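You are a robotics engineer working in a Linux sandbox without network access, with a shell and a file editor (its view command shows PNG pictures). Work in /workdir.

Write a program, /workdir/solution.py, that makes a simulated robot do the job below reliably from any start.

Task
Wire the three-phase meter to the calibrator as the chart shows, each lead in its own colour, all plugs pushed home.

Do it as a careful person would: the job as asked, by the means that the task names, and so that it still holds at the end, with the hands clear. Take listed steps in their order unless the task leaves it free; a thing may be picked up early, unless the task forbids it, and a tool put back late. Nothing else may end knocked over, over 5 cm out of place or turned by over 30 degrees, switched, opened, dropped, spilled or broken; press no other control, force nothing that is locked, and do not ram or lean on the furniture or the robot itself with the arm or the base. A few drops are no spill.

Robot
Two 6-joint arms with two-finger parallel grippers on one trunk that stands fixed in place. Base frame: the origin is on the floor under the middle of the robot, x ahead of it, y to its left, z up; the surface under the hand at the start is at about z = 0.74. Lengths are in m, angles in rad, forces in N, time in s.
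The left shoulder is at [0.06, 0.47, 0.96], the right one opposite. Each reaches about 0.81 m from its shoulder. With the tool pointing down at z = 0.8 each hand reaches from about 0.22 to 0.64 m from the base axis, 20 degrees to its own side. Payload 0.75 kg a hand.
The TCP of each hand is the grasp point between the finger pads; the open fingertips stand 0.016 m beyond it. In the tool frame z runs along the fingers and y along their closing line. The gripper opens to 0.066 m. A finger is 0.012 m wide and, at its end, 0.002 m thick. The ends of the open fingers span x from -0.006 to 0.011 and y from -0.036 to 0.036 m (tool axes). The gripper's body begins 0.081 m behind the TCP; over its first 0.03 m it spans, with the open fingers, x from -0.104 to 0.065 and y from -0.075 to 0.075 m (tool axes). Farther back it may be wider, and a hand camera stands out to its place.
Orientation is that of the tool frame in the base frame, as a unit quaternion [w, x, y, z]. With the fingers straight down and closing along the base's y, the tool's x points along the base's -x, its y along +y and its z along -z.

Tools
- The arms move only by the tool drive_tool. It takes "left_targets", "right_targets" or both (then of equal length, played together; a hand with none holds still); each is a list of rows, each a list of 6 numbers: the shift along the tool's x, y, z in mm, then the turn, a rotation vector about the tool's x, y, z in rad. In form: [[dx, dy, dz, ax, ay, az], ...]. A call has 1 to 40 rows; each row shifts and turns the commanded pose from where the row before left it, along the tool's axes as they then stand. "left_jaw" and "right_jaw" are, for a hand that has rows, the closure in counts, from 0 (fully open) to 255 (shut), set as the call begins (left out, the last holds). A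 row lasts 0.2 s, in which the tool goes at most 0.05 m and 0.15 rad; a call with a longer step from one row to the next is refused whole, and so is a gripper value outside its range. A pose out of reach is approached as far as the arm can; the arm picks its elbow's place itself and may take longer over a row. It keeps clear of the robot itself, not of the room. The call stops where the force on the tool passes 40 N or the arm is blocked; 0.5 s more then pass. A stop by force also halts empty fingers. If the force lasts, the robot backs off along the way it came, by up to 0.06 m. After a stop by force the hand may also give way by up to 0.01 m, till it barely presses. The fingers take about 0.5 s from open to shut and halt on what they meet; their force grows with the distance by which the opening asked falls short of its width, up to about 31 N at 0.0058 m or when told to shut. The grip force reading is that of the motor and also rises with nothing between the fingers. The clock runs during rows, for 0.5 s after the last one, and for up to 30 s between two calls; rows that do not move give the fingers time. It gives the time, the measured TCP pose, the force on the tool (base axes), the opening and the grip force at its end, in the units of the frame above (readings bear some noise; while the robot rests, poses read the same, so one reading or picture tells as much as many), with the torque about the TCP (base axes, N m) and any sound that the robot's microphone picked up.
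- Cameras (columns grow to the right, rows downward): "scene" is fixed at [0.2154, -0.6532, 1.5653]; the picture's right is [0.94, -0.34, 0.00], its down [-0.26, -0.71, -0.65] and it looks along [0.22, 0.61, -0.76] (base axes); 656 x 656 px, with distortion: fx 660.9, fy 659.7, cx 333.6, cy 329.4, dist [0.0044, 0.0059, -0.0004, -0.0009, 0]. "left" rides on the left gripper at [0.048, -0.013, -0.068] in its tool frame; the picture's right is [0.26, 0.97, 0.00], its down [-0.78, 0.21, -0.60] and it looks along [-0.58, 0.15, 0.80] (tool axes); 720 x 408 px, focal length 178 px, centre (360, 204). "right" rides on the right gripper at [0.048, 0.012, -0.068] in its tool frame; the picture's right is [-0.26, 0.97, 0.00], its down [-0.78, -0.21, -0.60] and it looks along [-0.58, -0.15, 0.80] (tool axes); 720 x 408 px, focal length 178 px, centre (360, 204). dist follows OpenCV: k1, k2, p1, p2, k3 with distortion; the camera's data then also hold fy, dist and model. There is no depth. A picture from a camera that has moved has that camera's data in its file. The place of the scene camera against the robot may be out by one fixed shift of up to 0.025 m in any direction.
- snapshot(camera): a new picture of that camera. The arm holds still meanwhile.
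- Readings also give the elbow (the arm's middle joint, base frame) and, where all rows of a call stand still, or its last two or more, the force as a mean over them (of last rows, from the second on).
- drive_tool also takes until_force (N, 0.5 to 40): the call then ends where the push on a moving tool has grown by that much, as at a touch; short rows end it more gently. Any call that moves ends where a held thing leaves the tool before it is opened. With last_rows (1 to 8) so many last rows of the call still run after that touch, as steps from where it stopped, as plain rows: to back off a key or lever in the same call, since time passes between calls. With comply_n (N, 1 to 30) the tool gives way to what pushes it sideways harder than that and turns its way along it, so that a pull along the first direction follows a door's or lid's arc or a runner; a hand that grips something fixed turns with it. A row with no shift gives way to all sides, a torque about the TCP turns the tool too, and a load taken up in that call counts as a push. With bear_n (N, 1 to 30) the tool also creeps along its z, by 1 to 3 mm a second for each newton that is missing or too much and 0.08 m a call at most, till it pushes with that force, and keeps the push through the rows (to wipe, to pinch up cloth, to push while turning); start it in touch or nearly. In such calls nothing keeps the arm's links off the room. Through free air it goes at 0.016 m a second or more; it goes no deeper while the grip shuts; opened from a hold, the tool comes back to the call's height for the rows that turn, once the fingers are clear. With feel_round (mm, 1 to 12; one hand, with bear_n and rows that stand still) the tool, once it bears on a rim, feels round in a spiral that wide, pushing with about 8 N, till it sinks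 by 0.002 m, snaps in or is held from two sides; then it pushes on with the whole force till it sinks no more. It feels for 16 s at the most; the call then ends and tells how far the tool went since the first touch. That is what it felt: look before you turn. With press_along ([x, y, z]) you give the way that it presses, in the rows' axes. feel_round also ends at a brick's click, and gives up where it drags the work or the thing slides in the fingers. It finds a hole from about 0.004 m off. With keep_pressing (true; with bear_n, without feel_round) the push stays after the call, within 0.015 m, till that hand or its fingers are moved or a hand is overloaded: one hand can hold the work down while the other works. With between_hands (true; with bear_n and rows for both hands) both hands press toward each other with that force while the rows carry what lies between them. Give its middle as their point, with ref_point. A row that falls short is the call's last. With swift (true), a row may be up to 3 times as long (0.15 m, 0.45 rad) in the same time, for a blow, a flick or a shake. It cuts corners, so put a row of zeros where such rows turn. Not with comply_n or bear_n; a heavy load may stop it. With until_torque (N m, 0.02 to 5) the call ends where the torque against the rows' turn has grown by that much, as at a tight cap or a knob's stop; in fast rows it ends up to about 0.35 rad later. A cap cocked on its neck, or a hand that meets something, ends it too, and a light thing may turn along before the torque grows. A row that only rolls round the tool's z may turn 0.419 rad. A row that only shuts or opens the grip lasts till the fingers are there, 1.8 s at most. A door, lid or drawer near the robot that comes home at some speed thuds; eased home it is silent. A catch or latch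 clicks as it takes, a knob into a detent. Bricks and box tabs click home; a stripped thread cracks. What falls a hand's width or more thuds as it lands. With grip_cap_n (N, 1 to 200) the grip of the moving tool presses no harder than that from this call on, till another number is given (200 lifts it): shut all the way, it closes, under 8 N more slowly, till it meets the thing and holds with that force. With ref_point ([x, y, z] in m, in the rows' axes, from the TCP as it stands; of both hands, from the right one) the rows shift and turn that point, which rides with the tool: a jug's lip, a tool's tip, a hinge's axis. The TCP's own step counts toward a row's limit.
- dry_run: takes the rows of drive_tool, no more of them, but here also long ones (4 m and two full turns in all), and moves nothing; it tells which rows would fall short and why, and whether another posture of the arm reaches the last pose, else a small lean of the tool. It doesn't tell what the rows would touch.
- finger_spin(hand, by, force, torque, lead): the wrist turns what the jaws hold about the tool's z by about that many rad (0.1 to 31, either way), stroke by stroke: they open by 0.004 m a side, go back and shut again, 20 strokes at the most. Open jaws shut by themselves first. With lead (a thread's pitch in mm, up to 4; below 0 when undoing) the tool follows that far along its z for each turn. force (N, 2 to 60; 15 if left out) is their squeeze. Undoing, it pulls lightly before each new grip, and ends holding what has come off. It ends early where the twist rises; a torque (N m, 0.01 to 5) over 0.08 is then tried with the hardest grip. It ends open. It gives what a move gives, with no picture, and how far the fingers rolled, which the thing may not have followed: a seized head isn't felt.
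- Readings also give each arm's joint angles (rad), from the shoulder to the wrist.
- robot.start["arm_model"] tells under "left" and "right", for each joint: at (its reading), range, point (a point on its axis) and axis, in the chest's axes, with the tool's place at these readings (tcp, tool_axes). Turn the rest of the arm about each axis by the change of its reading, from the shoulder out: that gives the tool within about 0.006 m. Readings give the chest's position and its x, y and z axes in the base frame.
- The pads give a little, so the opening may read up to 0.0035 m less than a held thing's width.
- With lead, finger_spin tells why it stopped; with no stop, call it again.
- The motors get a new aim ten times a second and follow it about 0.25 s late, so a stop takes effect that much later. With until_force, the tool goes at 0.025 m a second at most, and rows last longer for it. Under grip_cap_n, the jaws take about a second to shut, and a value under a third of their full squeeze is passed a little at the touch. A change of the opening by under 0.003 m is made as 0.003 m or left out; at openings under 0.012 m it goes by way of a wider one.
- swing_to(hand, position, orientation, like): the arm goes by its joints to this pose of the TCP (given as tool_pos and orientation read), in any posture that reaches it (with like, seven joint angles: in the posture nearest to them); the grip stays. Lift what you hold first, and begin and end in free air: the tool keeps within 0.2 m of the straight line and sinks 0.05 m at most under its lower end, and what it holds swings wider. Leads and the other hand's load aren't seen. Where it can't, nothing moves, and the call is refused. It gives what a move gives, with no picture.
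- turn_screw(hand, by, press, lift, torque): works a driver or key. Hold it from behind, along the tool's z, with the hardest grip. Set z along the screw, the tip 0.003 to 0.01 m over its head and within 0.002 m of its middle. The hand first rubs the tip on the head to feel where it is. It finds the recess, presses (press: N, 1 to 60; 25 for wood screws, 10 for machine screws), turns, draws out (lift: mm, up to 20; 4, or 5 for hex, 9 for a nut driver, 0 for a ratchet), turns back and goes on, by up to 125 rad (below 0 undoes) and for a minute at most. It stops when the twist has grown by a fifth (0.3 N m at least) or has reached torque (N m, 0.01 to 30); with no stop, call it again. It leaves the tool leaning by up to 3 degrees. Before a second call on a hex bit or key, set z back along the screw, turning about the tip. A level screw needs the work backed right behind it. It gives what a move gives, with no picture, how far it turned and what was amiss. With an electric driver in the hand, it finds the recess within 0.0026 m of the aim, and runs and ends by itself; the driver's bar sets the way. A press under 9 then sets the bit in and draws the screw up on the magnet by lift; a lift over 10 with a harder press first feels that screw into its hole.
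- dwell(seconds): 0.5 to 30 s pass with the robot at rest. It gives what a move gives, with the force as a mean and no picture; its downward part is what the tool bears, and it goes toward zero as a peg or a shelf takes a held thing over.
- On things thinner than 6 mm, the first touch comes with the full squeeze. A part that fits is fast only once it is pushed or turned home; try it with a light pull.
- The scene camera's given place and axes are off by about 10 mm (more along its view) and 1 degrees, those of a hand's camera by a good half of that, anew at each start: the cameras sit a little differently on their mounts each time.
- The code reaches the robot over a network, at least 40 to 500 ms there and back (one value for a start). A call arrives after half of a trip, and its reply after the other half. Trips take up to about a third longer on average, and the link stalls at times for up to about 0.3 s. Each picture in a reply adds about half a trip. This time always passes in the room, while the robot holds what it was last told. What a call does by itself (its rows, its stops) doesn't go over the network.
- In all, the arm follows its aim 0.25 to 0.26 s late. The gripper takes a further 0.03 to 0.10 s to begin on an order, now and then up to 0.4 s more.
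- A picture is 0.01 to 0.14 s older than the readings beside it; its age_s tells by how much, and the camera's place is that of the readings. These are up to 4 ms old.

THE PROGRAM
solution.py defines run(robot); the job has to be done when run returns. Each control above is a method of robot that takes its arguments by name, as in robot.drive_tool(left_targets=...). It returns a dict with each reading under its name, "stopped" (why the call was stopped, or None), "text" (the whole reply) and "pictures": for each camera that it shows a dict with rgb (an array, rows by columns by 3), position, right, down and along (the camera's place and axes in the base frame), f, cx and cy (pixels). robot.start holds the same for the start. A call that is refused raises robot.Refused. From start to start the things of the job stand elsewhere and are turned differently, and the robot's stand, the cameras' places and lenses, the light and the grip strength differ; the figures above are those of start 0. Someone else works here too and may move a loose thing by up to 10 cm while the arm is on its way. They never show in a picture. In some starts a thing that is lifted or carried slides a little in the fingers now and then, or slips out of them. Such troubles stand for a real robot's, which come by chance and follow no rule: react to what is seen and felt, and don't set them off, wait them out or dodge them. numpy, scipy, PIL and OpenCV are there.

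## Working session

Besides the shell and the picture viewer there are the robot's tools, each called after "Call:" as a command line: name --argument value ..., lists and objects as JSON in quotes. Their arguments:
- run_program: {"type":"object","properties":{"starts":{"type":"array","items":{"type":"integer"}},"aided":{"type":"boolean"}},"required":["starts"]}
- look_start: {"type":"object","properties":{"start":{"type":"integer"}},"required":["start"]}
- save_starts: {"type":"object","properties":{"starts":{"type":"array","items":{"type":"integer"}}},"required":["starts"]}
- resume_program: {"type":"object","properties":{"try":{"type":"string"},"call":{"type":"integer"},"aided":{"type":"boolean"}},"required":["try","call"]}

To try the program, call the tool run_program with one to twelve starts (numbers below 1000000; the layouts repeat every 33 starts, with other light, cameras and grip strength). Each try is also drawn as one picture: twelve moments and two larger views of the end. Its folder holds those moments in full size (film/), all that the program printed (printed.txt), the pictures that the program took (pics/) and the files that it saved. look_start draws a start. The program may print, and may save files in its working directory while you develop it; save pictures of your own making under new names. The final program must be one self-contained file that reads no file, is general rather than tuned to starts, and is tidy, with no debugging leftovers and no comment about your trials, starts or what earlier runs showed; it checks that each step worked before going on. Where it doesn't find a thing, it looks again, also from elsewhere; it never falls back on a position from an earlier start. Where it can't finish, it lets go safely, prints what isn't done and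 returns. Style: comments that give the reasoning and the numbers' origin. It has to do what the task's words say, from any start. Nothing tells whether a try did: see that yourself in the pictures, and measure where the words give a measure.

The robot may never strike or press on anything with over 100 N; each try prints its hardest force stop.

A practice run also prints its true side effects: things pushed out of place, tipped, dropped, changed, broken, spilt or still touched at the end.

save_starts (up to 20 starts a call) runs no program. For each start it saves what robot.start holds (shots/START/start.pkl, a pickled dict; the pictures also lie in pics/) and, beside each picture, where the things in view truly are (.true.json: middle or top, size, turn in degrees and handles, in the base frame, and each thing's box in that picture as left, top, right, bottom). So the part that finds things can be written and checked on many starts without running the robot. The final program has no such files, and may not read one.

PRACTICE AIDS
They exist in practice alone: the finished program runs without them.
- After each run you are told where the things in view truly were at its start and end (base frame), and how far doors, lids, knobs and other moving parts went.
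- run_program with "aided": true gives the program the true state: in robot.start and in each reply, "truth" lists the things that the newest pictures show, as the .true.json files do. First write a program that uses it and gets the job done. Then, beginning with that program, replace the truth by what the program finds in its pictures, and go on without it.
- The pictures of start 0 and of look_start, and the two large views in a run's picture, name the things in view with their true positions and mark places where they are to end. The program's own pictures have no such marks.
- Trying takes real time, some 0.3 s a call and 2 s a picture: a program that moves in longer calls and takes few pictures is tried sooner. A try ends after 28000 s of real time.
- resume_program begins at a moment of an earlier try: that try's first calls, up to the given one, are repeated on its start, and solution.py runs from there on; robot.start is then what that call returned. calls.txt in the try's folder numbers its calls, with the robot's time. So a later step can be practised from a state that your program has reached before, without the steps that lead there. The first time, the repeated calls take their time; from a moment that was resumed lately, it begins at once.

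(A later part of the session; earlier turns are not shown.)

```bash
cd /workdir && cat src/70_plan*; sed -n 1,330p src/80_job.py
```

```text
# ------------------------------------------------------- choosing how to hold

GAP = 23 * MM       # leaves 4 to 5 mm both to the plug and to neighbours 28 mm away
# Above the fingers: their rail, its motor and the camera, within the bounds given for the gripper.
HOUSING = [box((-35, 35), (-75, 75), (-81, -111)), box((-104, -35), (-35, 35), (-81, -140)),
           box((35, 65), (-30, 30), (-58, -90))]
SKIN = np.unique(np.vstack([np.linspace(a, b, 9) for solid in finger_solids(GAP) + HOUSING
                            for a, b in itertools.combinations(solid, 2)]).round(4), axis=0)
PLUG_BOX = box((TAIL / MM, FRONT / MM), (-6.5, 6.5), (-6.5, 6.5))
# What stands beyond the ends of the table isn't known, so the hands keep off a wall there.
WALLS = [box((-300, 300), (side * 422, side * 700), (0, 90)) for side in (1, -1)]
FLOOR = box((-400, 400), (-700, 700), (-50, 0))


def clearance(hand, T, corners):
    """The distance from a hand to a box whose corners are given in the frame T."""
    points = apply(inverse(T) @ hand, SKIN)
    out = np.maximum(corners.min(0) - points, points - corners.max(0))
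    return (np.linalg.norm(out.clip(0), axis=1) + out.max(1).clip(None, 0)).min()


def awkwardness(arm, hand, obstacles, spare=True):
    """What speaks against a pose, on a scale where 10 is fair; infinite if it is no good.
    A roll of 10 degrees counts 3, a nearly stretched arm up to 20, each missing millimetre of room 2.

    An obstacle is a frame, a box in it, and the room that the hand had better and must leave it.
    A plan keeps a little to spare, as the grip turns out a millimetre or two different."""
    ease = arm.ease(hand)
    if ease < (0.04 if spare else 0.03):
        return np.inf
    cost = 0.3 * abs(np.degrees(np.arcsin(hand[2, 1]))) + 600 * max(0.065 - ease, 0)
    for T, corners, wanted, least in obstacles:
        if corners is not PLUG_BOX or apart(T, hand) < 0.13:    # the hand is 0.1 m in radius
            room = clearance(hand, T, corners)
            cost += 2 * max(wanted - room, 0) / MM if room > least - (0 if spare else 1.5 * MM) else np.inf
    return cost


def hand_on(plug, tilt, roll, mat):
    """The hand round a plug on the mat: the fingertips 1.2 mm over the mat at their lowest,
    and 2 mm behind the body's middle, which keeps them off the panel later."""
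    axes = hand_at((0, 0, 0), tilt, np.degrees(heading(plug)), roll)[:3, :3]
    lowest = (np.vstack(finger_solids(GAP, [WEDGE])) @ axes[2]).min()
    floor = max(mat, plug[2, 3] - THICK / 2)
    pad = np.array([2.5 * MM, 0, 0])
    pad[2] = (lowest + THICK / 2 - 1.2 * MM - axes[2, 0] * pad[0]) / axes[2, 2]
    return frame(np.r_[apply(plug, [-2 * MM, 0, 0])[:2], floor + THICK / 2] - axes @ pad, axes)


def grip_of(hand, plug):
    """A plug's pose in the hand once the fingers have slid it to their middle and turned it flat
    between them. Rolled onto an edge by that, it stands higher."""
    sine = abs(hand[2, 1])
    local = inverse(hand) @ lifted(plug, THICK / 2 * (sine + np.sqrt(1 - sine ** 2) - 1))
    level = hand[:3, :3].T @ (hand[:3, 1] * [1, 1, 0])
    along = local[:3, 0] * [1, 0, 1] / np.hypot(local[0, 0], local[2, 0])
    axes = np.c_[along, [0, 1, 0], np.cross(along, [0, 1, 0])]
    return frame(local[:3, 3] - level * local[1, 3] / level[1], axes)


def best_hold(arm, grip, target, obstacles, spare=True):
    """(awkwardness, hand) that bring a held plug to target; it may roll about its own axis."""
    hands = [target @ frame(axes=turn([roll, 0, 0])) @ inverse(grip)
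             for roll in np.radians(range(-24, 25, 6))]
    return min(((awkwardness(arm, hand, obstacles, spare), hand) for hand in hands), key=first)


def best_grasp(arm, plug, target, obstacles, mat):
    """(awkwardness, hand) to take a plug up in such a way that it can be brought to target."""
    best = (np.inf, None)
    # In a narrow place one finger comes down nearer to the plug.
    asides = (0, -2.5, 2.5) if any(apart(T, plug) < 26 * MM for T, *_ in obstacles) else (0,)
    for tilt in (22, 30, 14, 4):    # at about 20 degrees the fingers' front is parallel to a panel
        hands = [(abs(aside), hand_on(plug @ frame((0, aside * MM, 0)), tilt, roll, mat))
                 for roll in range(-18, 19, 6) for aside in asides]
        cost, hand = min(((awkwardness(arm, hand, obstacles) + 2 * aside, hand) for aside, hand in hands),
                         key=first)
        cost += 0.4 * abs(tilt - 22)
        if cost < best[0] and target is not None:
            cost += best_hold(arm, grip_of(hand, plug), target, obstacles)[0]
        if cost < best[0]:
            best = (cost, hand)
    return best


def backed(hand, distance):
    """The hand drawn back along its fingers."""
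    return hand @ frame((0, 0, -distance))


def lifted(hand, height):
    return frame(height * UP) @ hand


def at_least(hand, level):
    """The hand raised to a level, unless it is higher."""
    return lifted(hand, max(level - hand[2, 3], 0))


# -------------------------------------------------------------------- the job

SLACK = 0.31        # how far apart the plugs of a 0.4 m lead can be before one drags the other
UNITS = {CALIBRATOR: "calibrator", METER: "meter"}
# Views of the sockets that turn every joint a good deal, so that their errors can be told apart:
# distance from the panels, y toward the arm's own side, height over the mat, tilt, yaw and roll.
SURVEY = [(0.10, 0.10, 0.18, 45, -30, 0), (0.10, 0.00, 0.11, 30, 30, 0), (0.08, 0.05, 0.09, 25, 0, -25),
          (0.08, 0.12, 0.09, 25, 0, 20), (0.055, 0.08, 0.09, 5, 0, 0), (0.065, 0.16, 0.08, 35, -40, 0),
          (0.12, 0.03, 0.07, 30, -50, 0), (0.065, 0.04, 0.08, 25, 0, 0), (0.09, 0.22, 0.08, 25, -20, 0)]


def drawn(hand, socket, distance, height=0.0):
    """The hand drawn straight out from a socket, and raised."""
    return frame(height * UP - distance * socket[:3, 0]) @ hand


def lookouts(arm):
    """Poses from which a hand's camera faces the middle of the table, past the fingers."""
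    places = [(0.41, 0.02, 0.87, 0), (0.39, 0.04, 0.9, -25), (0.39, 0.1, 0.9, 25), (0.36, 0, 0.92, 0),
              (0.42, 0.2, 0.88, 0)]
    return [hand_at((x, arm.side * y, z), 50, arm.side * yaw) for x, y, z, yaw in places]


class Job:
    """The work in hand, and what is known of its state. An end is a pair of colour and unit."""

    def __init__(self, robot):
        self.arms = [Arm(robot, name) for name in HANDS]
        self.bench = Bench()
        self.wiring = {}        # colour: its socket on each unit
        self.fitted = {}        # the end of each plug that is in its socket: whether it is home
        self.heard = set()      # those of them that were heard to snap
        self.loose = {colour: [] for colour in COLOURS}     # plugs where they were last seen
        self.mistaken = []      # (colour, pose) of what looked like a plug, but not from near
        self.order = []         # of the colours, to work in
        self.working = self.arms[0]     # the arm that is over the table
        self.held = None        # the colour of the plug that it holds,
        self.grip = None        # the plug's pose in the hand,
        self.errand = None      # and where it is bound, for choose_spot

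    # ------------------------------------------------------------ getting about

    @staticmethod
    def park(arm):
        """Up and out to its own side, clear of the table and of the other arm."""
        arm.move(at_least(arm.pose(), TABLE + 0.19), hand_at((0.33, 0.33 * arm.side, 1.02), 10))

    def other(self, arm):
        return self.arms[1 - self.arms.index(arm)]

    def use(self, arm):
        """One arm works at a time."""
        if self.working is not arm:
            self.park(self.working)
        self.working = arm

    def travel(self, arm, hand, gap=None):
        """Takes an empty hand over everything on the table (0.09 m high at most) to a pose."""
        self.use(arm)
        level = self.bench.mat + 0.13
        arm.move(at_least(arm.pose(), level), at_least(hand, level), hand, gap=gap)

    def carry(self, arm, hand):
        """Takes a plug to a pose in front of the units, low, so that its lead stays on the mat,
        yet over the plugs in their sockets."""
        x, z = min(place[0] for place in self.bench.places.values()) - 0.10, self.bench.mat + 0.08

        def in_front(pose):
            return frame((min(x - pose[0, 3], 0), 0, 0)) @ at_least(pose, z)

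        arm.move(at_least(arm.pose(), z), in_front(arm.pose()), in_front(hand), hand,
                 stride=18 * MM, wary=True)

    def obstacles(self, but=None):
        """What the hand has to mind. A loose plug gives way to the slope of a finger, which is
        4 mm into it when the fingertip just passes it."""
        plugs = ([(self.home(*end), PLUG_BOX, 3 * MM, 0.5 * MM) for end in self.fitted]
                 + [(plug, PLUG_BOX, 3 * MM, -4 * MM) for plugs in self.loose.values() for plug in plugs])
        return ([(self.bench.unit(unit), CASES[unit], 8 * MM, 2 * MM) for unit in self.bench.places]
                + [(self.bench.middle, wall, 6 * MM, 1.5 * MM) for wall in WALLS]
                + [plug for plug in plugs if but is None or apart(plug[0], but) > 12 * MM])

    def before_panels(self, back, y, height):
        """A place so far in front of the panels and so high over the mat."""
        return self.bench.middle[0, 3] - back, y, self.bench.mat + height

    def home(self, colour, unit):
        """The pose of a plug that is pushed home."""
        return self.bench.socket(unit, self.wiring[colour][unit]) @ frame((-FRONT, 0, 0))

    def span(self, colour):
        """How far apart a lead's two sockets are."""
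        return apart(self.home(colour, CALIBRATOR), self.home(colour, METER))

    # ------------------------------------------------------------------ looking

    def calibrate(self, arm):
        """Finds the camera's place on the hand, the units, and the errors of the arm's readings."""
        bench, side = self.bench, arm.side
        self.use(arm)
        # The fingertips show best against the plain mat; two gaps give their distance from the camera.
        for attempt, place in enumerate([(0.40, 0.12, 0.88), (0.38, 0.04, 0.88), (0.40, 0.2, 0.88)]):
            arm.move(hand_at(np.multiply(place, (1, side, 1))), gap=40 * MM)
            shots = [arm.look()]
            arm.set_fingers(27 * MM)
            try:
                bench.fingers[arm] = find_fingers(arm, shots + [arm.look()])
                break
            except Trouble:
                if attempt == 2:
                    raise
        seen = False
        for hand in lookouts(arm):
            arm.move(hand, gap=OPEN)
            if bench.discover(arm.look()):
                seen = True
                bench.adjust()
            if seen and len(bench.places) == 2:
                break
        else:
            raise Trouble(f"the {arm.name} camera doesn't find both rows of sockets")
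        shots = []
        for back, y, z, tilt, yaw, roll in SURVEY:
            hand = hand_at(self.before_panels(back, side * y, z), tilt, side * yaw, side * roll)
            if arm.ease(hand) > 0.02:
                arm.move(hand)
                shots.append(arm.look())
                # The search narrows as the errors get known; a ring's neighbour is 32 mm off.
                bench.measure(shots[-1], 12 * MM if len(shots) < 5 else 6 * MM)
                bench.adjust()
        for shot in shots:
            shot.locate()
            bench.measure(shot, 3 * MM)
        misfit = np.concatenate([r for shot, r in bench.adjust().items() if shot.arm is arm])
        note("calibrated", arm.name, len(misfit) // 2, np.percentile(np.abs(misfit), [50, 90]), arm.errors * 1000)
        if (np.abs(misfit) < 0.7).sum() < 40:       # over two good readings for each unknown
            raise Trouble(f"the {arm.name} camera's views of the sockets don't agree")

    def refind(self, unit):
        """Looks for a unit anew: while no lead holds it, someone may move it."""
        bench = self.bench
        for arm in sorted(self.arms, key=lambda arm: -arm.side * bench.places[unit][1]):
            for hand in lookouts(arm):
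                self.travel(arm, hand, OPEN)
                shot = arm.look()
                if unit in (rows := bench.rows_in(shot)):
                    shift = (rows[unit][0] - bench.places[unit]) * [1, 1, 0, 1]
                    note("refind", unit, shift * 1000)
                    if np.abs(shift / [5 * MM, 5 * MM, 1, 0.05]).max() > 1:    # more than one picture errs
                        bench.places[unit] = bench.places[unit] + shift
                        bench.track(shot, unit)
                    return
        print(f"the {UNITS[unit]} doesn't show all its sockets")

    def learn_wiring(self):
        """Reads the chart, from high enough to see it over the units, till two views agree."""
        views = [(0.025, 0.02, 0.25, 60), (0.05, 0.0, 0.28, 62), (0.04, 0.07, 0.26, 55)]
        readings = []
        for arm in self.working, self.other(self.working):
            for back, y, z, tilt in views:
                self.travel(arm, hand_at(self.before_panels(back, arm.side * y, z), tilt), OPEN)
                wiring = read_chart(arm.look(), self.bench)
                note("chart", wiring)
                if wiring and wiring in readings:
                    self.wiring = wiring
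                    return
                readings.append(wiring)
        raise Trouble("the chart can't be read")

    def overlook(self, point, arm=None):
        """A picture of the mat round a point, from as near as a hand gets to being over it."""
        if arm is None:
            arm = self.working if abs(point[1]) < 0.06 else self.arms[int(point[1] < 0)]
        inward = np.array([-1, np.sign(arm.side * 0.3 - point[1]), 0])     # toward easy reach
        for short in np.arange(0, 0.15, 0.01):
            hand = hand_at((point[0] - 0.02, point[1], self.bench.mat + 0.135) + short * inward)
            if arm.ease(hand) > 0.04:
                break
        self.travel(arm, hand, OPEN)
        return arm.look()

    def screened(self, shot, but=None):
        """A picture, with what the held plug and those in their sockets hide left out."""
        plugs = [self.home(*end) for end in self.fitted if end != but]
        if self.held:
            plugs.append(shot.hand @ self.grip)
        return shot.behind([apply(plug, np.vstack(PLUG[:4])) for plug in plugs])

    def sight(self, shot, colour, but=None):
        return Sight(self.screened(shot, but), self.bench, colour)

    def find(self, colour, count):
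        """So many loose plugs of a colour, left to right, each with two pictures that show it.
        They are sought where they were last seen, then all over."""
        points = [plug[:3, 3] for plug in self.loose[colour]]
        # All along the mat in front of the units, and beside them.
        sweep = [apply(self.bench.middle, (x, y, 0)) for x in (-0.13, 0.03)
                 for y in np.arange(-0.33, 0.34, 0.11) if x < 0 or abs(y) > 0.25]
        sweep.sort(key=lambda p: min((np.linalg.norm(p - last) for last in points), default=p[1]))
        found, known = [], [self.home(*end) for end in self.fitted if end[0] == colour]
        for point in points + sweep:
            if any(np.linalg.norm((plug[:3, 3] - point)[:2]) < 15 * MM for plug, _ in found):
                continue
            sights = [self.sight(self.overlook(point), colour)]
            for _, guess in sights[0].lying()[:4]:
                note("see", colour, _, guess)
                if any(apart(guess, other) < 15 * MM for other in known):
                    continue
                if len(sights) == 1 or np.linalg.norm((sights[1].shot.camera - guess)[:2, 3]) > 0.13:
                    sights = [sights[0], self.sight(self.second_look(sights[0].shot, guess), colour)]
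                agree, plug = locate(sights, guess)
                # Two thirds of its outline must show; nearly all, where a closer look has disagreed.
                doubted = any(c == colour and apart(plug, T) < 8 * MM for c, T in self.mistaken)
                if agree > (0.9 if doubted else 0.68) and all(apart(plug, T) > 11 * MM for T in known):
                    found.append((plug, sights))
                    known.append(plug)
                if len(found) == count:
                    found.sort(key=lambda entry: -entry[0][1, 3])
                    self.loose[colour] = [plug for plug, _ in found]
                    note("found", colour, *self.loose[colour])
                    return found
        raise Trouble(f"a {colour} plug isn't to be found")

    def second_look(self, shot, plug):
        """A picture of a plug from 5 cm or more beside the first, for its height."""
        arm = shot.arm if plug[1, 3] * shot.arm.side > -0.06 else self.other(shot.arm)
        # Toward the middle of the strip beside the units, where neither they nor the table's end hide it.
        way = np.sign(self.bench.middle[1, 3] + 0.31 * arm.side - plug[1, 3])
        point = plug[:3, 3] + [0, 0.06 * way, 0]
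        if abs(point[1] - shot.hand[1, 3]) < 0.05:
            point[1] = shot.hand[1, 3] + 0.06 * way * (1 if abs(plug[1, 3]) < 0.1 else -1)
        return self.overlook(point, arm)

    def list_leads(self):
        """The colours in the order to work in. On each side the lead nearest the units goes
        first, so that none is drawn across another that still waits; of the two sides, the one
        whose lead has farther to span, while the mat is still clear."""
        middle = self.bench.middle
        shots = [self.overlook(apply(middle, (0.02, y, 0))) for y in (0.29, 0.35, -0.29, -0.35)]
        sides, order = ([], []), []
        for colour in COLOURS:
            plugs = self.loose[colour]
            seen = [entry for shot in shots for entry in self.sight(shot, colour).lying()]
            for clear, plug in sorted(seen, key=first, reverse=True):
                if clear > 0.7 and len(plugs) < 2 and all(apart(plug, other) > 12 * MM for other in plugs):
                    plugs.append(plug)
            y = np.mean([apply(inverse(middle), plug[:3, 3])[1] for plug in plugs] or [-1])
            sides[int(y < 0)].append((abs(y), colour))
        for side in sides:
            side.sort()
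        while any(sides):
            order.append(max(filter(None, sides), key=lambda side: self.span(side[0][1])).pop(0)[1])
        return order

    def update_neighbours(self, shot, plug):
        """The loose plugs within a finger's sweep of this one may have been dragged about."""
        for colour, plugs in self.loose.items():
            for k, last in enumerate(plugs):
                if 12 * MM < apart(last, plug) < 70 * MM:
                    seen = [T for clear, T in self.sight(shot, colour).lying()
                            if clear > 0.7 and apart(T, plug) > 10 * MM]
                    plugs[k] = min(seen, key=lambda T: apart(T, last), default=last)

    def check_held(self, arm):
        """Fingers that have shut on nothing have lost their plug, somewhere under the hand."""
        if arm.gap < 3 * MM:
            colour, self.held = self.held, None
            self.loose[colour].append(arm.pose())
            raise Trouble(f"the {colour} plug has slipped out of the fingers")

    def check_grip(self, shot):
        """Updates the held plug's pose in the hand from a picture: it may have slid or tipped."""
        self.check_held(shot.arm)
        sights, expected = [Sight(shot, self.bench, self.held)], shot.hand @ self.grip

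        def seek(most, step, shifts, spread):
            pitches = np.radians(range(-most, most + 1, step))
            poses = [nudge(expected, [0, 0, 0, 0, pitch, 0]) for pitch in pitches]
            return fit(sights, search(sights, poses, shifts), spread)

        # One picture tells the height badly and the slope to 2 degrees, no better than they are
        # known from the mat. So a new slope counts as far as it suits the picture better.
        level, plug = fit(sights, expected, [1.5 * MM, 0.2 * MM, 0.05 * MM, 0.01, 0.002, 0.005])
        agree, tipped = seek(16, 2, box(np.arange(-5, 5.1, 0.5), [0], [0]),
                             [1.5 * MM, 0.2 * MM, 0.3 * MM, 0.01, 0.05, 0.005])
        plug = between(plug, tipped, np.clip((agree - level + 0.05) / 0.3, 0, 1))
        note("in hand", self.held, inverse(expected) @ plug, level, agree, shot.gap)
        agree = max(agree, level)
        if agree < 0.6:     # it may be somewhere else altogether
            clearer, slid = seek(40, 4, box(range(-16, 17), [0], range(-8, 9)),
                                 [2 * MM, 0.3 * MM, 2 * MM, 0.02, 0.08, 0.01])
            note("in hand 2", self.held, inverse(expected) @ slid, clearer)
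            plug = slid if clearer > agree + 0.3 else plug if agree > 0.35 else expected
        self.grip = inverse(shot.hand) @ plug

    def views(self, colour, unit):
        """Up to three pictures of a socket from over it, each with whether it shows its ring free.
        They keep the unit's place up to date, as it slides a little under the pushes."""
        home = self.home(colour, unit)
        for arm in self.working, self.other(self.working):
            hand = best_grasp(arm, home, None, [], self.bench.mat)[1]
            if hand is not None:
                break
        else:
            raise Trouble(f"no hand gets at the {colour} socket of the {UNITS[unit]}")
        # A steep view tells best how far a plug stands out, a flat one whether a ring is free.
        for back, height in ((20 * MM, 35 * MM), (5 * MM, 50 * MM), (35 * MM, 28 * MM)):
            view = drawn(backed(hand, height), home, back)
            if arm is self.working and apart(arm.pose(), view) < 0.08:
                arm.move(view, gap=OPEN, stride=15 * MM)
            else:
                self.travel(arm, view, OPEN)
            shot = arm.look()
            self.bench.track(self.screened(shot), unit)
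            socket = self.bench.socket(unit, self.wiring[colour][unit])
            free = measure_ring(self.screened(shot, but=(colour, unit)), socket, 2 * MM)[1]
            note("ring", colour, unit, free)
            yield shot, free > 0.74     # circles explain 0.8 of a free ring, 0.7 at most of a filled one

    def examine(self, colour, unit):
        """Looks at a plug in its socket. Returns how far it stands out in the picture that shows
        it most clearly, None if none does."""
        end, readings, empty = (colour, unit), [], 0
        for shot, free in self.views(*end):
            home, sights = self.home(*end), [self.sight(shot, colour, but=end)]
            start = search(sights, [nudge(home, [0, 0, 0, roll, 0, 0]) for roll in (0, 0.4, -0.4)],
                           box(np.arange(-14, 3, 0.5), [0], [0]))
            agree, plug = fit(sights, start, [2 * MM, 0.3 * MM, 0.3 * MM, 0.2, 0.03, 0.03])
```

```bash
cd /workdir && sed -n 330,700p src/80_job.py; cat src/90_run.py; cat build.sh final.sh tmp/devhook.py tmp/run1.py tmp/run5.py tmp/run6.py
```

```text
            agree, plug = fit(sights, start, [2 * MM, 0.3 * MM, 0.3 * MM, 0.2, 0.03, 0.03])
            note("examine", colour, unit, inverse(home) @ plug, agree, "empty", free)
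            empty += free
            if agree > 0.55:
                readings.append((agree, -(inverse(home) @ plug)[0, 3]))
                if max(readings)[1] < 2 * MM and not empty:
                    break
        if empty > max(len(readings), 1):
            del self.fitted[end]
            self.heard.discard(end)
            self.loose[colour].append(drawn(home, home, 70 * MM))
            raise Trouble(f"the {colour} plug isn't in its socket of the {UNITS[unit]}")
        return max(readings)[1] if readings else None

    def judge(self, colour, unit):
        """Takes note of whether a plug is home. Short of its snap it stands out by 4 mm or more,
        which pictures tell to about 2 mm: so what has been heard settles the doubtful cases."""
        out, heard = self.examine(colour, unit), (colour, unit) in self.heard
        limit = 1.5 * MM if not heard else 3 * MM if any(arm.popped for arm in self.arms) else 5 * MM
        self.fitted[colour, unit] = heard if out is None else bool(out < limit)
        note("judged", colour, unit, self.fitted[colour, unit], out)

    # ------------------------------------------------------------------ handling

    def close_on(self, arm, colour, plug, hand):
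        """Lowers the hand the last 3 cm round a plug and shuts it."""
        # Short steps in one direction, since each tells where the joints come to rest.
        for height in (22, 14, 7):
            arm.move(backed(hand, height * MM), gap=GAP, stride=5 * MM)
        arm.move(hand, stride=4 * MM, learn=False)
        miss = apply(inverse(hand), arm.pose()[:3, 3])
        note("down", miss * 1000, arm.force, "tilt/roll", np.degrees(np.arcsin(hand[2, :2])))
        if miss[2] < -4 * MM:
            raise Trouble(f"the fingers met something beside the {colour} plug")
        arm.set_fingers(0)
        note("shut", arm.gap, grip_of(arm.pose(), plug))
        if not THICK - 3.5 * MM < arm.gap < THICK + MM:     # the pads give by up to 3.5 mm
            raise Trouble(f"the fingers shut to {arm.gap / MM:.1f} mm on the {colour} plug")
        self.held, self.grip = colour, grip_of(arm.pose(), plug)

    def let_go(self, arm, gap=None):
        """Opens the fingers no wider than there is room for, and draws them up, opening on to gap."""
        arm.relax()
        arm.set_fingers(max(GAP - 2 * MM, arm.gap))
        self.held = None
        arm.move(backed(arm.pose(), 35 * MM), gap=gap, stride=6 * MM, learn=False)

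    def pick(self, arm, colour, plug, sights, hand, target):
        """Takes a plug up from the mat, after a last look from close by."""
        self.travel(arm, backed(hand, 45 * MM), 30 * MM)
        arm.move(backed(hand, 30 * MM), stride=5 * MM)
        shot = arm.look()
        self.update_neighbours(shot, plug)
        last, close = plug, self.sight(shot, colour)
        plug = locate([close, *sights], search([close], [last], box(range(-6, 7), range(-4, 5), [0])))[1]
        agree = fit([close], plug, np.multiply(FLAT, 0.2))[0]
        note("close", colour, plug, inverse(last) @ plug, agree)
        if agree < 0.55:
            self.mistaken.append((colour, last))
            raise Trouble(f"the {colour} plug isn't where it was seen")
        self.loose[colour] = [T for T in self.loose[colour] if T is not last] + [plug]
        cost, closer = best_grasp(arm, plug, target, self.obstacles(but=plug), self.bench.mat)
        if cost == np.inf:
            raise Trouble(f"there is no room to take the {colour} plug")
        if askew(closer, hand) > 0.08 or apart(closer, hand) > 5 * MM:
            arm.move(backed(closer, 30 * MM), stride=8 * MM)
        note("cost", cost)
        self.close_on(arm, colour, plug, closer)
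        self.loose[colour].pop()
        arm.move(backed(closer, 35 * MM), stride=8 * MM, learn=False)

    def hold_for(self, arm, target):
        """The hand's pose that brings the held plug to target."""
        cost, hand = best_hold(arm, self.grip, target, self.obstacles(but=target), spare=False)
        if cost == np.inf:
            raise Trouble(f"the {self.held} plug sits too badly in the fingers")
        return hand

    def insert(self, arm, colour, unit):
        """Puts the held plug into its socket."""
        home = self.home(colour, unit)
        self.carry(arm, drawn(self.hold_for(arm, home), home, 75 * MM, 25 * MM))
        # The socket takes a pin that is 2 mm off. Its height is what a picture tells least well.
        for height in (0, 0, 3 * MM, -3 * MM):
            shot = arm.look()
            self.check_grip(shot)
            self.bench.track(self.screened(shot), unit)
            home = self.home(colour, unit)
            hand = lifted(self.hold_for(arm, home), height)
            # The pin is 15 mm long: glide up to 5 mm from the panel, then some of it in, gently.
            arm.move(drawn(hand, home, 45 * MM, 5 * MM), stride=8 * MM)
            for distance in (36, 30, 25, 20):
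                arm.move(drawn(hand, home, distance * MM), stride=5 * MM)
            note("glide", inverse(home) @ arm.pose() @ self.grip, arm.force, "tilt/roll", np.degrees(np.arcsin(hand[2, :2])))
            self.check_held(arm)
            friction = arm.force
            arm.press(drawn(hand, home, 9 * MM), 4 * home[:3, 0], 5)
            note("enter", inverse(home) @ arm.pose() @ self.grip, arm.force)
            if self.push(arm, colour, unit, hand, friction):
                return
            arm.relax()
            arm.move(drawn(hand, home, 30 * MM), drawn(hand, home, 55 * MM, 12 * MM),
                     stride=8 * MM, learn=False)
        raise Trouble(f"the {colour} plug's pin doesn't find its socket")

    def push(self, arm, colour, unit, hand, friction):
        """Pushes a plug harder and harder till it snaps home, then lets go of it and looks.
        False, with the plug still held, if its pin stands on the panel or meets nothing.

        Rocking it about its pin lets it in with a few newtons less; from 17 N on it is also
        swayed by 1 degree, in case it is cocked. More than that would walk the unit about."""
        home = self.home(colour, unit)
        aim = drawn(hand, home, 3 * MM)     # where the snap comes
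        mouth = home @ frame((FRONT, 0, 0))
        extra, arm.snapped = np.zeros(3), False
        for level in range(8, 30, 3):       # push fits take up to 24 N; the fingers hold about 30
            # On the panel the pin holds it 15 mm short; far past home, it has met no socket.
            short = (hand - arm.pose())[:3, 3] @ home[:3, 0]
            if short > (13.5 * MM if level == 8 else 12 * MM) or short < -4 * MM and level < 17:
                return False
            if short < -4 * MM:             # the plug slides in the fingers, or the unit on the mat
                break
            turns = [np.multiply([0.08, *[0.02 * (level > 16)] * 2], [np.sin(a), np.sin(a), np.cos(a)])
                     for a in np.arange(8) * np.pi / 2]
            force = arm.sparing(level * home[:3, 0])
            sway = [mouth @ frame(axes=turn(t)) @ inverse(mouth) @ aim for t in turns]
            steady = self.attempt(arm.press, aim, force + extra, 2, sway)
            note("push", level, inverse(home) @ arm.pose() @ self.grip, arm.force - friction, arm.snapped)
            if arm.snapped or not steady or arm.gap < 3 * MM:
                break
            extra += 0.3 * (force + arm.force - friction)       # makes up for what the joints swallow
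        self.fitted[colour, unit] = arm.snapped
        if arm.snapped:
            self.heard.add((colour, unit))
        self.let_go(arm)
        self.judge(colour, unit)
        return True

    def reseat(self, colour, unit):
        """Takes a new grip on a plug that isn't home, as its socket holds it, and pushes again."""
        out = self.examine(colour, unit)
        home = self.home(colour, unit)
        plug = drawn(home, home, 5 * MM if out is None else out)
        cost, hand, arm = self.who_takes(plug, home)
        if cost == np.inf:
            raise Trouble(f"no hand can push the {colour} plug home")
        self.travel(arm, backed(hand, 30 * MM), 30 * MM)
        self.close_on(arm, colour, plug, hand)
        if not self.push(arm, colour, unit, frame((home - plug)[:3, 3]) @ arm.pose(), np.zeros(3)):
            self.let_go(arm)

    def lay(self, arm, spot):
        """Lays the held plug on the mat."""
        self.carry(arm, lifted(self.hold_for(arm, spot), 40 * MM))
        self.check_grip(arm.look())
        hand = self.hold_for(arm, spot)
        hand = lifted(hand, max(MM - clearance(hand, self.bench.middle, FLOOR), 0))
        arm.move(lifted(hand, 12 * MM), stride=8 * MM)
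        arm.move(hand, stride=4 * MM, learn=False)
        note("laid", self.held, arm.pose() @ self.grip, arm.force)
        self.loose[self.held].append(spot)
        self.let_go(arm, OPEN)      # its lead may twist it so that it would jam between the fingers

    # ------------------------------------------------------------------ deciding

    def who_takes(self, plug, target):
        """(awkwardness, hand, arm) of the best way to take a plug to target in one go."""
        obstacles = self.obstacles(but=plug)
        return min((best_grasp(arm, plug, target, obstacles, self.bench.mat) + (arm,) for arm in self.arms),
                   key=lambda way: way[0] + 5 * (way[2] is not self.working))

    def choose_spot(self, shots, grip, colour, unit, plug, other):
        """Where the arm that took these pictures had best lay a plug for the arm that reaches
        its socket: on bare mat, near enough to the other end of its lead, and not in its way."""
        arm, middle = shots[0].arm, self.bench.middle
        home, other_home = self.home(colour, unit), self.home(colour, 1 - unit)
        onward = np.sign(home[1, 3] - other_home[1, 3])
        # The way that its lead would have it point; taken past its other end, it comes out of a loop.
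        natural = onward * (90 if onward * (plug[1, 3] - other[1, 3]) < 0 else 40)
        taker = arm if arm.ease(hand_at(home[:3, 3], 25, 0, 10 * -arm.side)) > 0.04 else self.other(arm)
        clutter = np.fmax.reduce([self.sight(shot, "black").clutter() for shot in shots])
        clutter = np.nan_to_num(clutter, nan=0.3)       # what is unseen may well be covered
        # The plug, the fingers, and 15 mm more ahead: let go, it is pushed on by its lead.
        footprint = box(range(-26, 46, 2), range(-22, 23, 2), [0])
        weight = np.exp(-0.5 * (((footprint - [6 * MM, 0, 0])[:, :2] / [24 * MM, 15 * MM]) ** 2).sum(1))
        spots = []
        for x, y, yaw in itertools.product(np.arange(-0.18, -0.085, 0.01), np.arange(-0.14, 0.141, 0.01),
                                           natural + np.arange(-60, 31, 15) * onward):
            spot = frame((middle[0, 3] + x, y, self.bench.mat + THICK / 2), turn(np.radians(yaw) * UP))
            cells = (apply(inverse(middle) @ spot, footprint)[:, 1::-1] - [MAT[1][0], MAT[0][0]]) / MM
            covered = sample(clutter, cells) @ weight / weight.sum()
            drag, short = max(apart(spot, other) - SLACK, 0), max(onward * (other_home[1, 3] - y) - 0.02, 0)
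            # On the scale of awkwardness, a lead under the plug counts about as much as 0.2 m of drag.
            spots.append((250 * covered + 150 * drag + 300 * short + 0.2 * abs(yaw - natural), spot))
        best = (np.inf, None)
        obstacles = self.obstacles()
        for cost, spot in sorted(spots, key=first):
            if cost > best[0] - 8:      # the hands' share of the cost is hardly ever less
                break
            # It also turns by up to 25 degrees: the other hand must still get at it.
            turned = [nudge(spot, [0.01, 0, 0, 0, 0, angle]) for angle in (-0.45, 0.45)]
            ease = min(taker.ease(hand_on(T, 22, -6 * taker.side, self.bench.mat)) for T in turned)
            if ease > 0.04:
                cost += 600 * max(0.065 - ease, 0) + best_hold(arm, grip, spot, obstacles)[0]
                if cost < best[0]:
                    best = (cost, spot)
        if best[1] is None:
            raise Trouble("there is no place to lay the plug")
        note("spot", best[1], best[0])
        return best[1]

    def drawback(self, colour, plug, unit, other, direct):
        """What speaks against moving this plug toward that unit before the lead's other plug.
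        The weights only rank the harms; direct is whether it needs no handing over."""
        home = self.home(colour, unit)
        leftward = np.sign(home[1, 3] - self.home(colour, 1 - unit)[1, 3])
        # Taken past the other plug, it would bury that one under its lead.
        beyond = other[1, 3] - home[1, 3]
        passes = (plug[1, 3] - other[1, 3]) * beyond > 0 and abs(beyond) > 0.06
        # The left plug in the right unit makes a loop, which takes about 0.2 m of spare lead.
        looped = (plug[1, 3] - other[1, 3]) * leftward < 0
        # The other plug, dragged along, mustn't get under those that are already in their sockets.
        dragged = home + (other - home) * SLACK / apart(home, other)
        snagged = (apart(home, other) > SLACK
                   and any(apart(dragged, self.home(*end)) < 0.075 for end in self.fitted))
        return (6 * passes + looped * (1 if self.span(colour) < 0.16 else 8)
                + (4 * snagged if direct else 2) + apart(home, other))

    def step(self, colour):
        """Moves one plug of a lead: into its socket if it can, else within reach of the other arm."""
        units = [unit for unit in UNITS if (colour, unit) not in self.fitted]
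        for unit in set(units) - {unit for _, unit in self.fitted}:
            self.refind(unit)
        found = self.find(colour, len(units))
        options = []
        for (k, (plug, sights)), unit in itertools.product(enumerate(found), units):
            home = self.home(colour, unit)
            cost, hand, arm = self.who_takes(plug, home)
            other = found[1 - k][0] if len(found) == 2 else self.home(colour, 1 - unit)
            drawback = self.drawback(colour, plug, unit, other, cost < np.inf)
            options.append((drawback, plug, sights, unit, other, hand, arm))
        _, plug, sights, unit, other, hand, arm = min(options, key=first)
        home = self.home(colour, unit)
        note("step", colour, unit, plug, [round(float(o[0]), 2) for o in options], arm.name, hand is not None)
        self.errand = colour, unit, plug, other
        if hand is not None:
            self.use(arm)
            if not any(free for _, free in self.views(colour, unit)):
                print(f"the {colour} socket of the {UNITS[unit]} isn't clearly seen; feeling for it")
            self.pick(arm, colour, plug, sights, hand, self.home(colour, unit))
            self.insert(arm, colour, unit)
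            return
        _, hand, arm = self.who_takes(plug, None)
        if hand is None:
            raise Trouble(f"no hand can take the {colour} plug where it lies")
        shots = [self.overlook(self.before_panels(back, arm.side * y, 0), arm)
                 for back, y in ((0.15, 0), (0.07, 0.02))]
        spot = self.choose_spot(shots, grip_of(hand, plug), *self.errand)
        hand = best_grasp(arm, plug, spot, self.obstacles(but=plug), self.bench.mat)[1]
        self.pick(arm, colour, plug, sights, hand, spot)
        self.lay(arm, spot)

    # ---------------------------------------------------------- seeing it through

    def free_hand(self):
        """After a trouble: a plug that is still held is laid down, and the fingers are drawn up."""
        arm = self.working
        if self.held and arm.gap > 3 * MM:
            try:
                arm.relax()
                self.carry(arm, hand_at(self.before_panels(0.12, 0.04 * arm.side, 0.11), 10))
                self.lay(arm, self.choose_spot([arm.look()], self.grip, *self.errand))
                return
            except Trouble as trouble:
                print(trouble)
                note("TROUBLE 2", trouble)
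        if self.held:       # as low as the fingers go, so that it doesn't fall
            self.loose[self.held].append(arm.pose())
            drop = clearance(arm.pose(), self.bench.middle, FLOOR) - 4 * MM
            self.attempt(arm.move, lifted(arm.pose(), -drop), stride=8 * MM, learn=False)
        if arm.gap < 45 * MM:       # the fingers are narrowed only when they are down among the plugs
            self.attempt(self.let_go, arm)

    @staticmethod
    def attempt(action, *args, **named):
        """Tells whether an action went through; if not, says why."""
        try:
            action(*args, **named)
            return True
        except Trouble as trouble:
            print(trouble)
            note("TROUBLE", trouble)
            return False

    def wire(self, colour):
        """Works on a lead till both its plugs are home: three steps, if nothing goes wrong."""
        ends, pushed, troubles = [(colour, unit) for unit in UNITS], [], 0
        for _ in range(12):
            checkpoint(self)
            proud = [end for end in ends if self.fitted.get(end) is False and pushed.count(end) < 2]
            if troubles == 4 or not proud and all(end in self.fitted for end in ends):
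                return
            pushed += proud[:1]
            if not (self.attempt(self.reseat, *proud[0]) if proud else self.attempt(self.step, colour)):
                troubles += 1
                self.free_hand()

    def prepare(self):
        """All the looking that is done before anything is touched."""
        self.bench = Bench()
        for arm in self.arms[::-1]:
            self.calibrate(arm)
        self.learn_wiring()
        self.order = self.list_leads()
        note("order", self.order, [len(v) for v in self.loose.values()])

    def undone(self):
        return [end for end in itertools.product(COLOURS, UNITS) if not self.fitted.get(end)]

    def work(self):
        """The whole job; what fails is tried again in up to two more rounds."""
        if not any(self.attempt(self.prepare) for _ in range(3)):
            return
        for _ in range(3):
            for colour in self.order:
                self.wire(colour)
            # Later leads may have tugged at earlier ones: every plug is looked at once more.
            for end in sorted(self.fitted, key=lambda end: -self.working.side * self.home(*end)[1, 3]):
                self.attempt(self.judge, *end)
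            if not self.undone():
                return

    def finish(self):
        """Clears the hands and tells how the job stands."""
        if self.held:
            self.free_hand()
        for _ in range(2):
            if self.attempt(self.park, self.working):
                break
        for colour, unit in self.undone():
            print(f"not done: the {colour} lead's plug isn't home in the {UNITS[unit]}")
        if not self.undone():
            print("all twelve plugs are home")


def run(robot):
    job = Job(robot)
    try:
        job.work()
    except Exception as error:      # whatever stops the work, the hands have to let go and clear
        print(f"stopped: {error!r}")
    job.finish()
#!/bin/sh
# usage: build.sh [extra dev file appended]
cd /workdir; cat src/*.py $@ > solution.py; python -m py_compile solution.py
#!/bin/sh
# builds the self-contained solution.py: the sources without the development notes
cd /workdir; cat src/*.py | grep -vE '^\s*(note|checkpoint)\(' > solution.py; python -m py_compile solution.py && grep -nE 'note\(|checkpoint|DEV|pickle|open\(' solution.py; wc -l solution.py


# ---- development only
import pickle, time, traceback, os
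np.set_printoptions(precision=2, suppress=True, linewidth=250)
DEV = {"calls": 0, "t": 0.0, "shots": [], "log": None, "robot": None, "start": None, "troubles": 0, "most": 6}


class Enough(Exception):
    pass


def fmt(v):
    if isinstance(v, np.ndarray) and v.shape == (4, 4):
        r = np.degrees(turn_of(v[:3, :3]))
        return "<%.1f %.1f %.1f | %.1f %.1f %.1f>" % (*(v[:3, 3] * 1000), *r)
    if isinstance(v, float):
        return "%.4g" % v
    return str(v)


def note(*a, **k):
    if DEV["log"] is None:
        DEV["log"] = open("note.txt", "w")
    DEV["log"].write("%d %.0fs " % (DEV["calls"], DEV["t"]) + " ".join(fmt(v) for v in a) + "\n")
    DEV["log"].flush()
    for n, v in k.items():
        np.save("%s_%d.npy" % (n, DEV["calls"]), v.astype(np.float16))
    if a[0] == "TROUBLE":
        DEV["troubles"] += 1
        if DEV["troubles"] > DEV["most"]:
            raise Enough


class Spy:
    def __init__(self, robot):
        self.robot, self.start, self.Refused = robot, robot.start, robot.Refused

    def __getattr__(self, name):
        def call(**k):
            DEV["calls"] += 1
            r = getattr(self.robot, name)(**k)
            DEV["t"] = r.get("time_s", DEV["t"])
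            extra = [l for l in r["text"].split("\n") if l and not l.startswith(("left", "right", "chest", "time", "stops so", "head pan"))]
            if extra and (name != "snapshot" or "heard" in r["text"]):
                note("TEXT", extra)
            if r.get("truth") and name == "snapshot":
                DEV["truth"] = r["truth"]
            return r
        return call


def look(self):
    reply = self.robot.snapshot(camera=self.name)
    self.listen(reply)
    picture = reply["pictures"][self.name]
    shot = self.shot(picture)
    job = DEV.get("job")
    truth = DEV.pop("truth", None)
    pickle.dump(dict(hand=self.name, picture=dict(picture), q=self.q, gap=self.gap, errors=self.errors.copy(),
                     places=dict(job.bench.places), middle=job.bench.middle, fitted=dict(job.fitted), held=job.held, grip=job.grip, wiring=job.wiring, truth=truth),
                open("shot_%04d.pkl" % DEV["calls"], "wb"))
    if truth and job.held:
        P = shot.hand @ job.grip
        near = [t for t in truth if t["name"] == job.held + " plug"]
        if near:
            t = min(near, key=lambda t: np.linalg.norm(np.array(t["centre"]) - P[:3, 3]))
            note("  truth held", (np.array(t["centre"]) - apply(P, [1.5 * MM, 0, 0])) * 1000, t.get("yaw"), t.get("tilt"),
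                 "believed", np.degrees([heading(P) - np.pi / 2, np.arcsin(P[2, 0])]))
    return shot


Arm.look = look
KEEP = ("errors", "sag", "lead", "aim", "q_aim", "q", "read", "gap", "force")


def checkpoint(job):
    state = dict(arms=[{k: getattr(a, k) for k in KEEP} for a in job.arms], places=job.bench.places, middle=job.bench.middle,
                 job={k: v for k, v in job.__dict__.items() if k not in ("arms", "bench", "working")},
                 working=job.working and job.working.name, calls=DEV["calls"])
    pickle.dump(state, open("state_%04d.pkl" % DEV["calls"], "wb"))
    note("checkpoint")


def dev_job(robot, state=None):
    spy = Spy(robot)
    if state:
        spy.start = pickle.load(open(os.path.dirname(state) + "/start.pkl", "rb"))
        state = pickle.load(open(state, "rb"))
    DEV["start"] = {k: ({c: dict(p) for c, p in v.items()} if k == "pictures" else v) for k, v in spy.start.items()}
    pickle.dump(DEV["start"], open("start.pkl", "wb"))
    job = DEV["job"] = Job(spy)
    if state:
        for a, s in zip(job.arms, state["arms"]):
            a.__dict__.update(s)
        job.bench.places, job.bench.middle = state["places"], state["middle"]
        job.__dict__.update(state["job"])
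        job.working = {a.name: a for a in job.arms}.get(state["working"])
        DEV["calls"] = state["calls"]
    return job


def run(robot):
    job = dev_job(robot)
    try:
        job.work()
        job.overlook((0.42, 0.0, 0))
        job.finish()
    except Exception:
        note(traceback.format_exc())
        print(traceback.format_exc()[-200:])


def run(robot):
    job = dev_job(robot, "/workdir/runs/033_start34/state_0061.pkl")
    try:
        true = dict(job.bench.places)
        job.bench.places = {0: true[0] + [0.03, 0.05, 0, 0.2], 1: true[1] + [-0.02, -0.06, 0, -0.15]}
        job.wire(job.order[0])
        note("places", *[(job.bench.places[u] - true[u]) * 1000 for u in true])
        job.finish()
    except Exception:
        note(traceback.format_exc())
        print(traceback.format_exc()[-200:])


def run(robot):
    job = dev_job(robot)
    DEV["most"] = 0
    try:
        job.prepare()
        for colour in job.order[:2]:
            job.wire(colour)
        job.finish()
    except Exception:
        note(traceback.format_exc())
        print(traceback.format_exc()[-200:])
```

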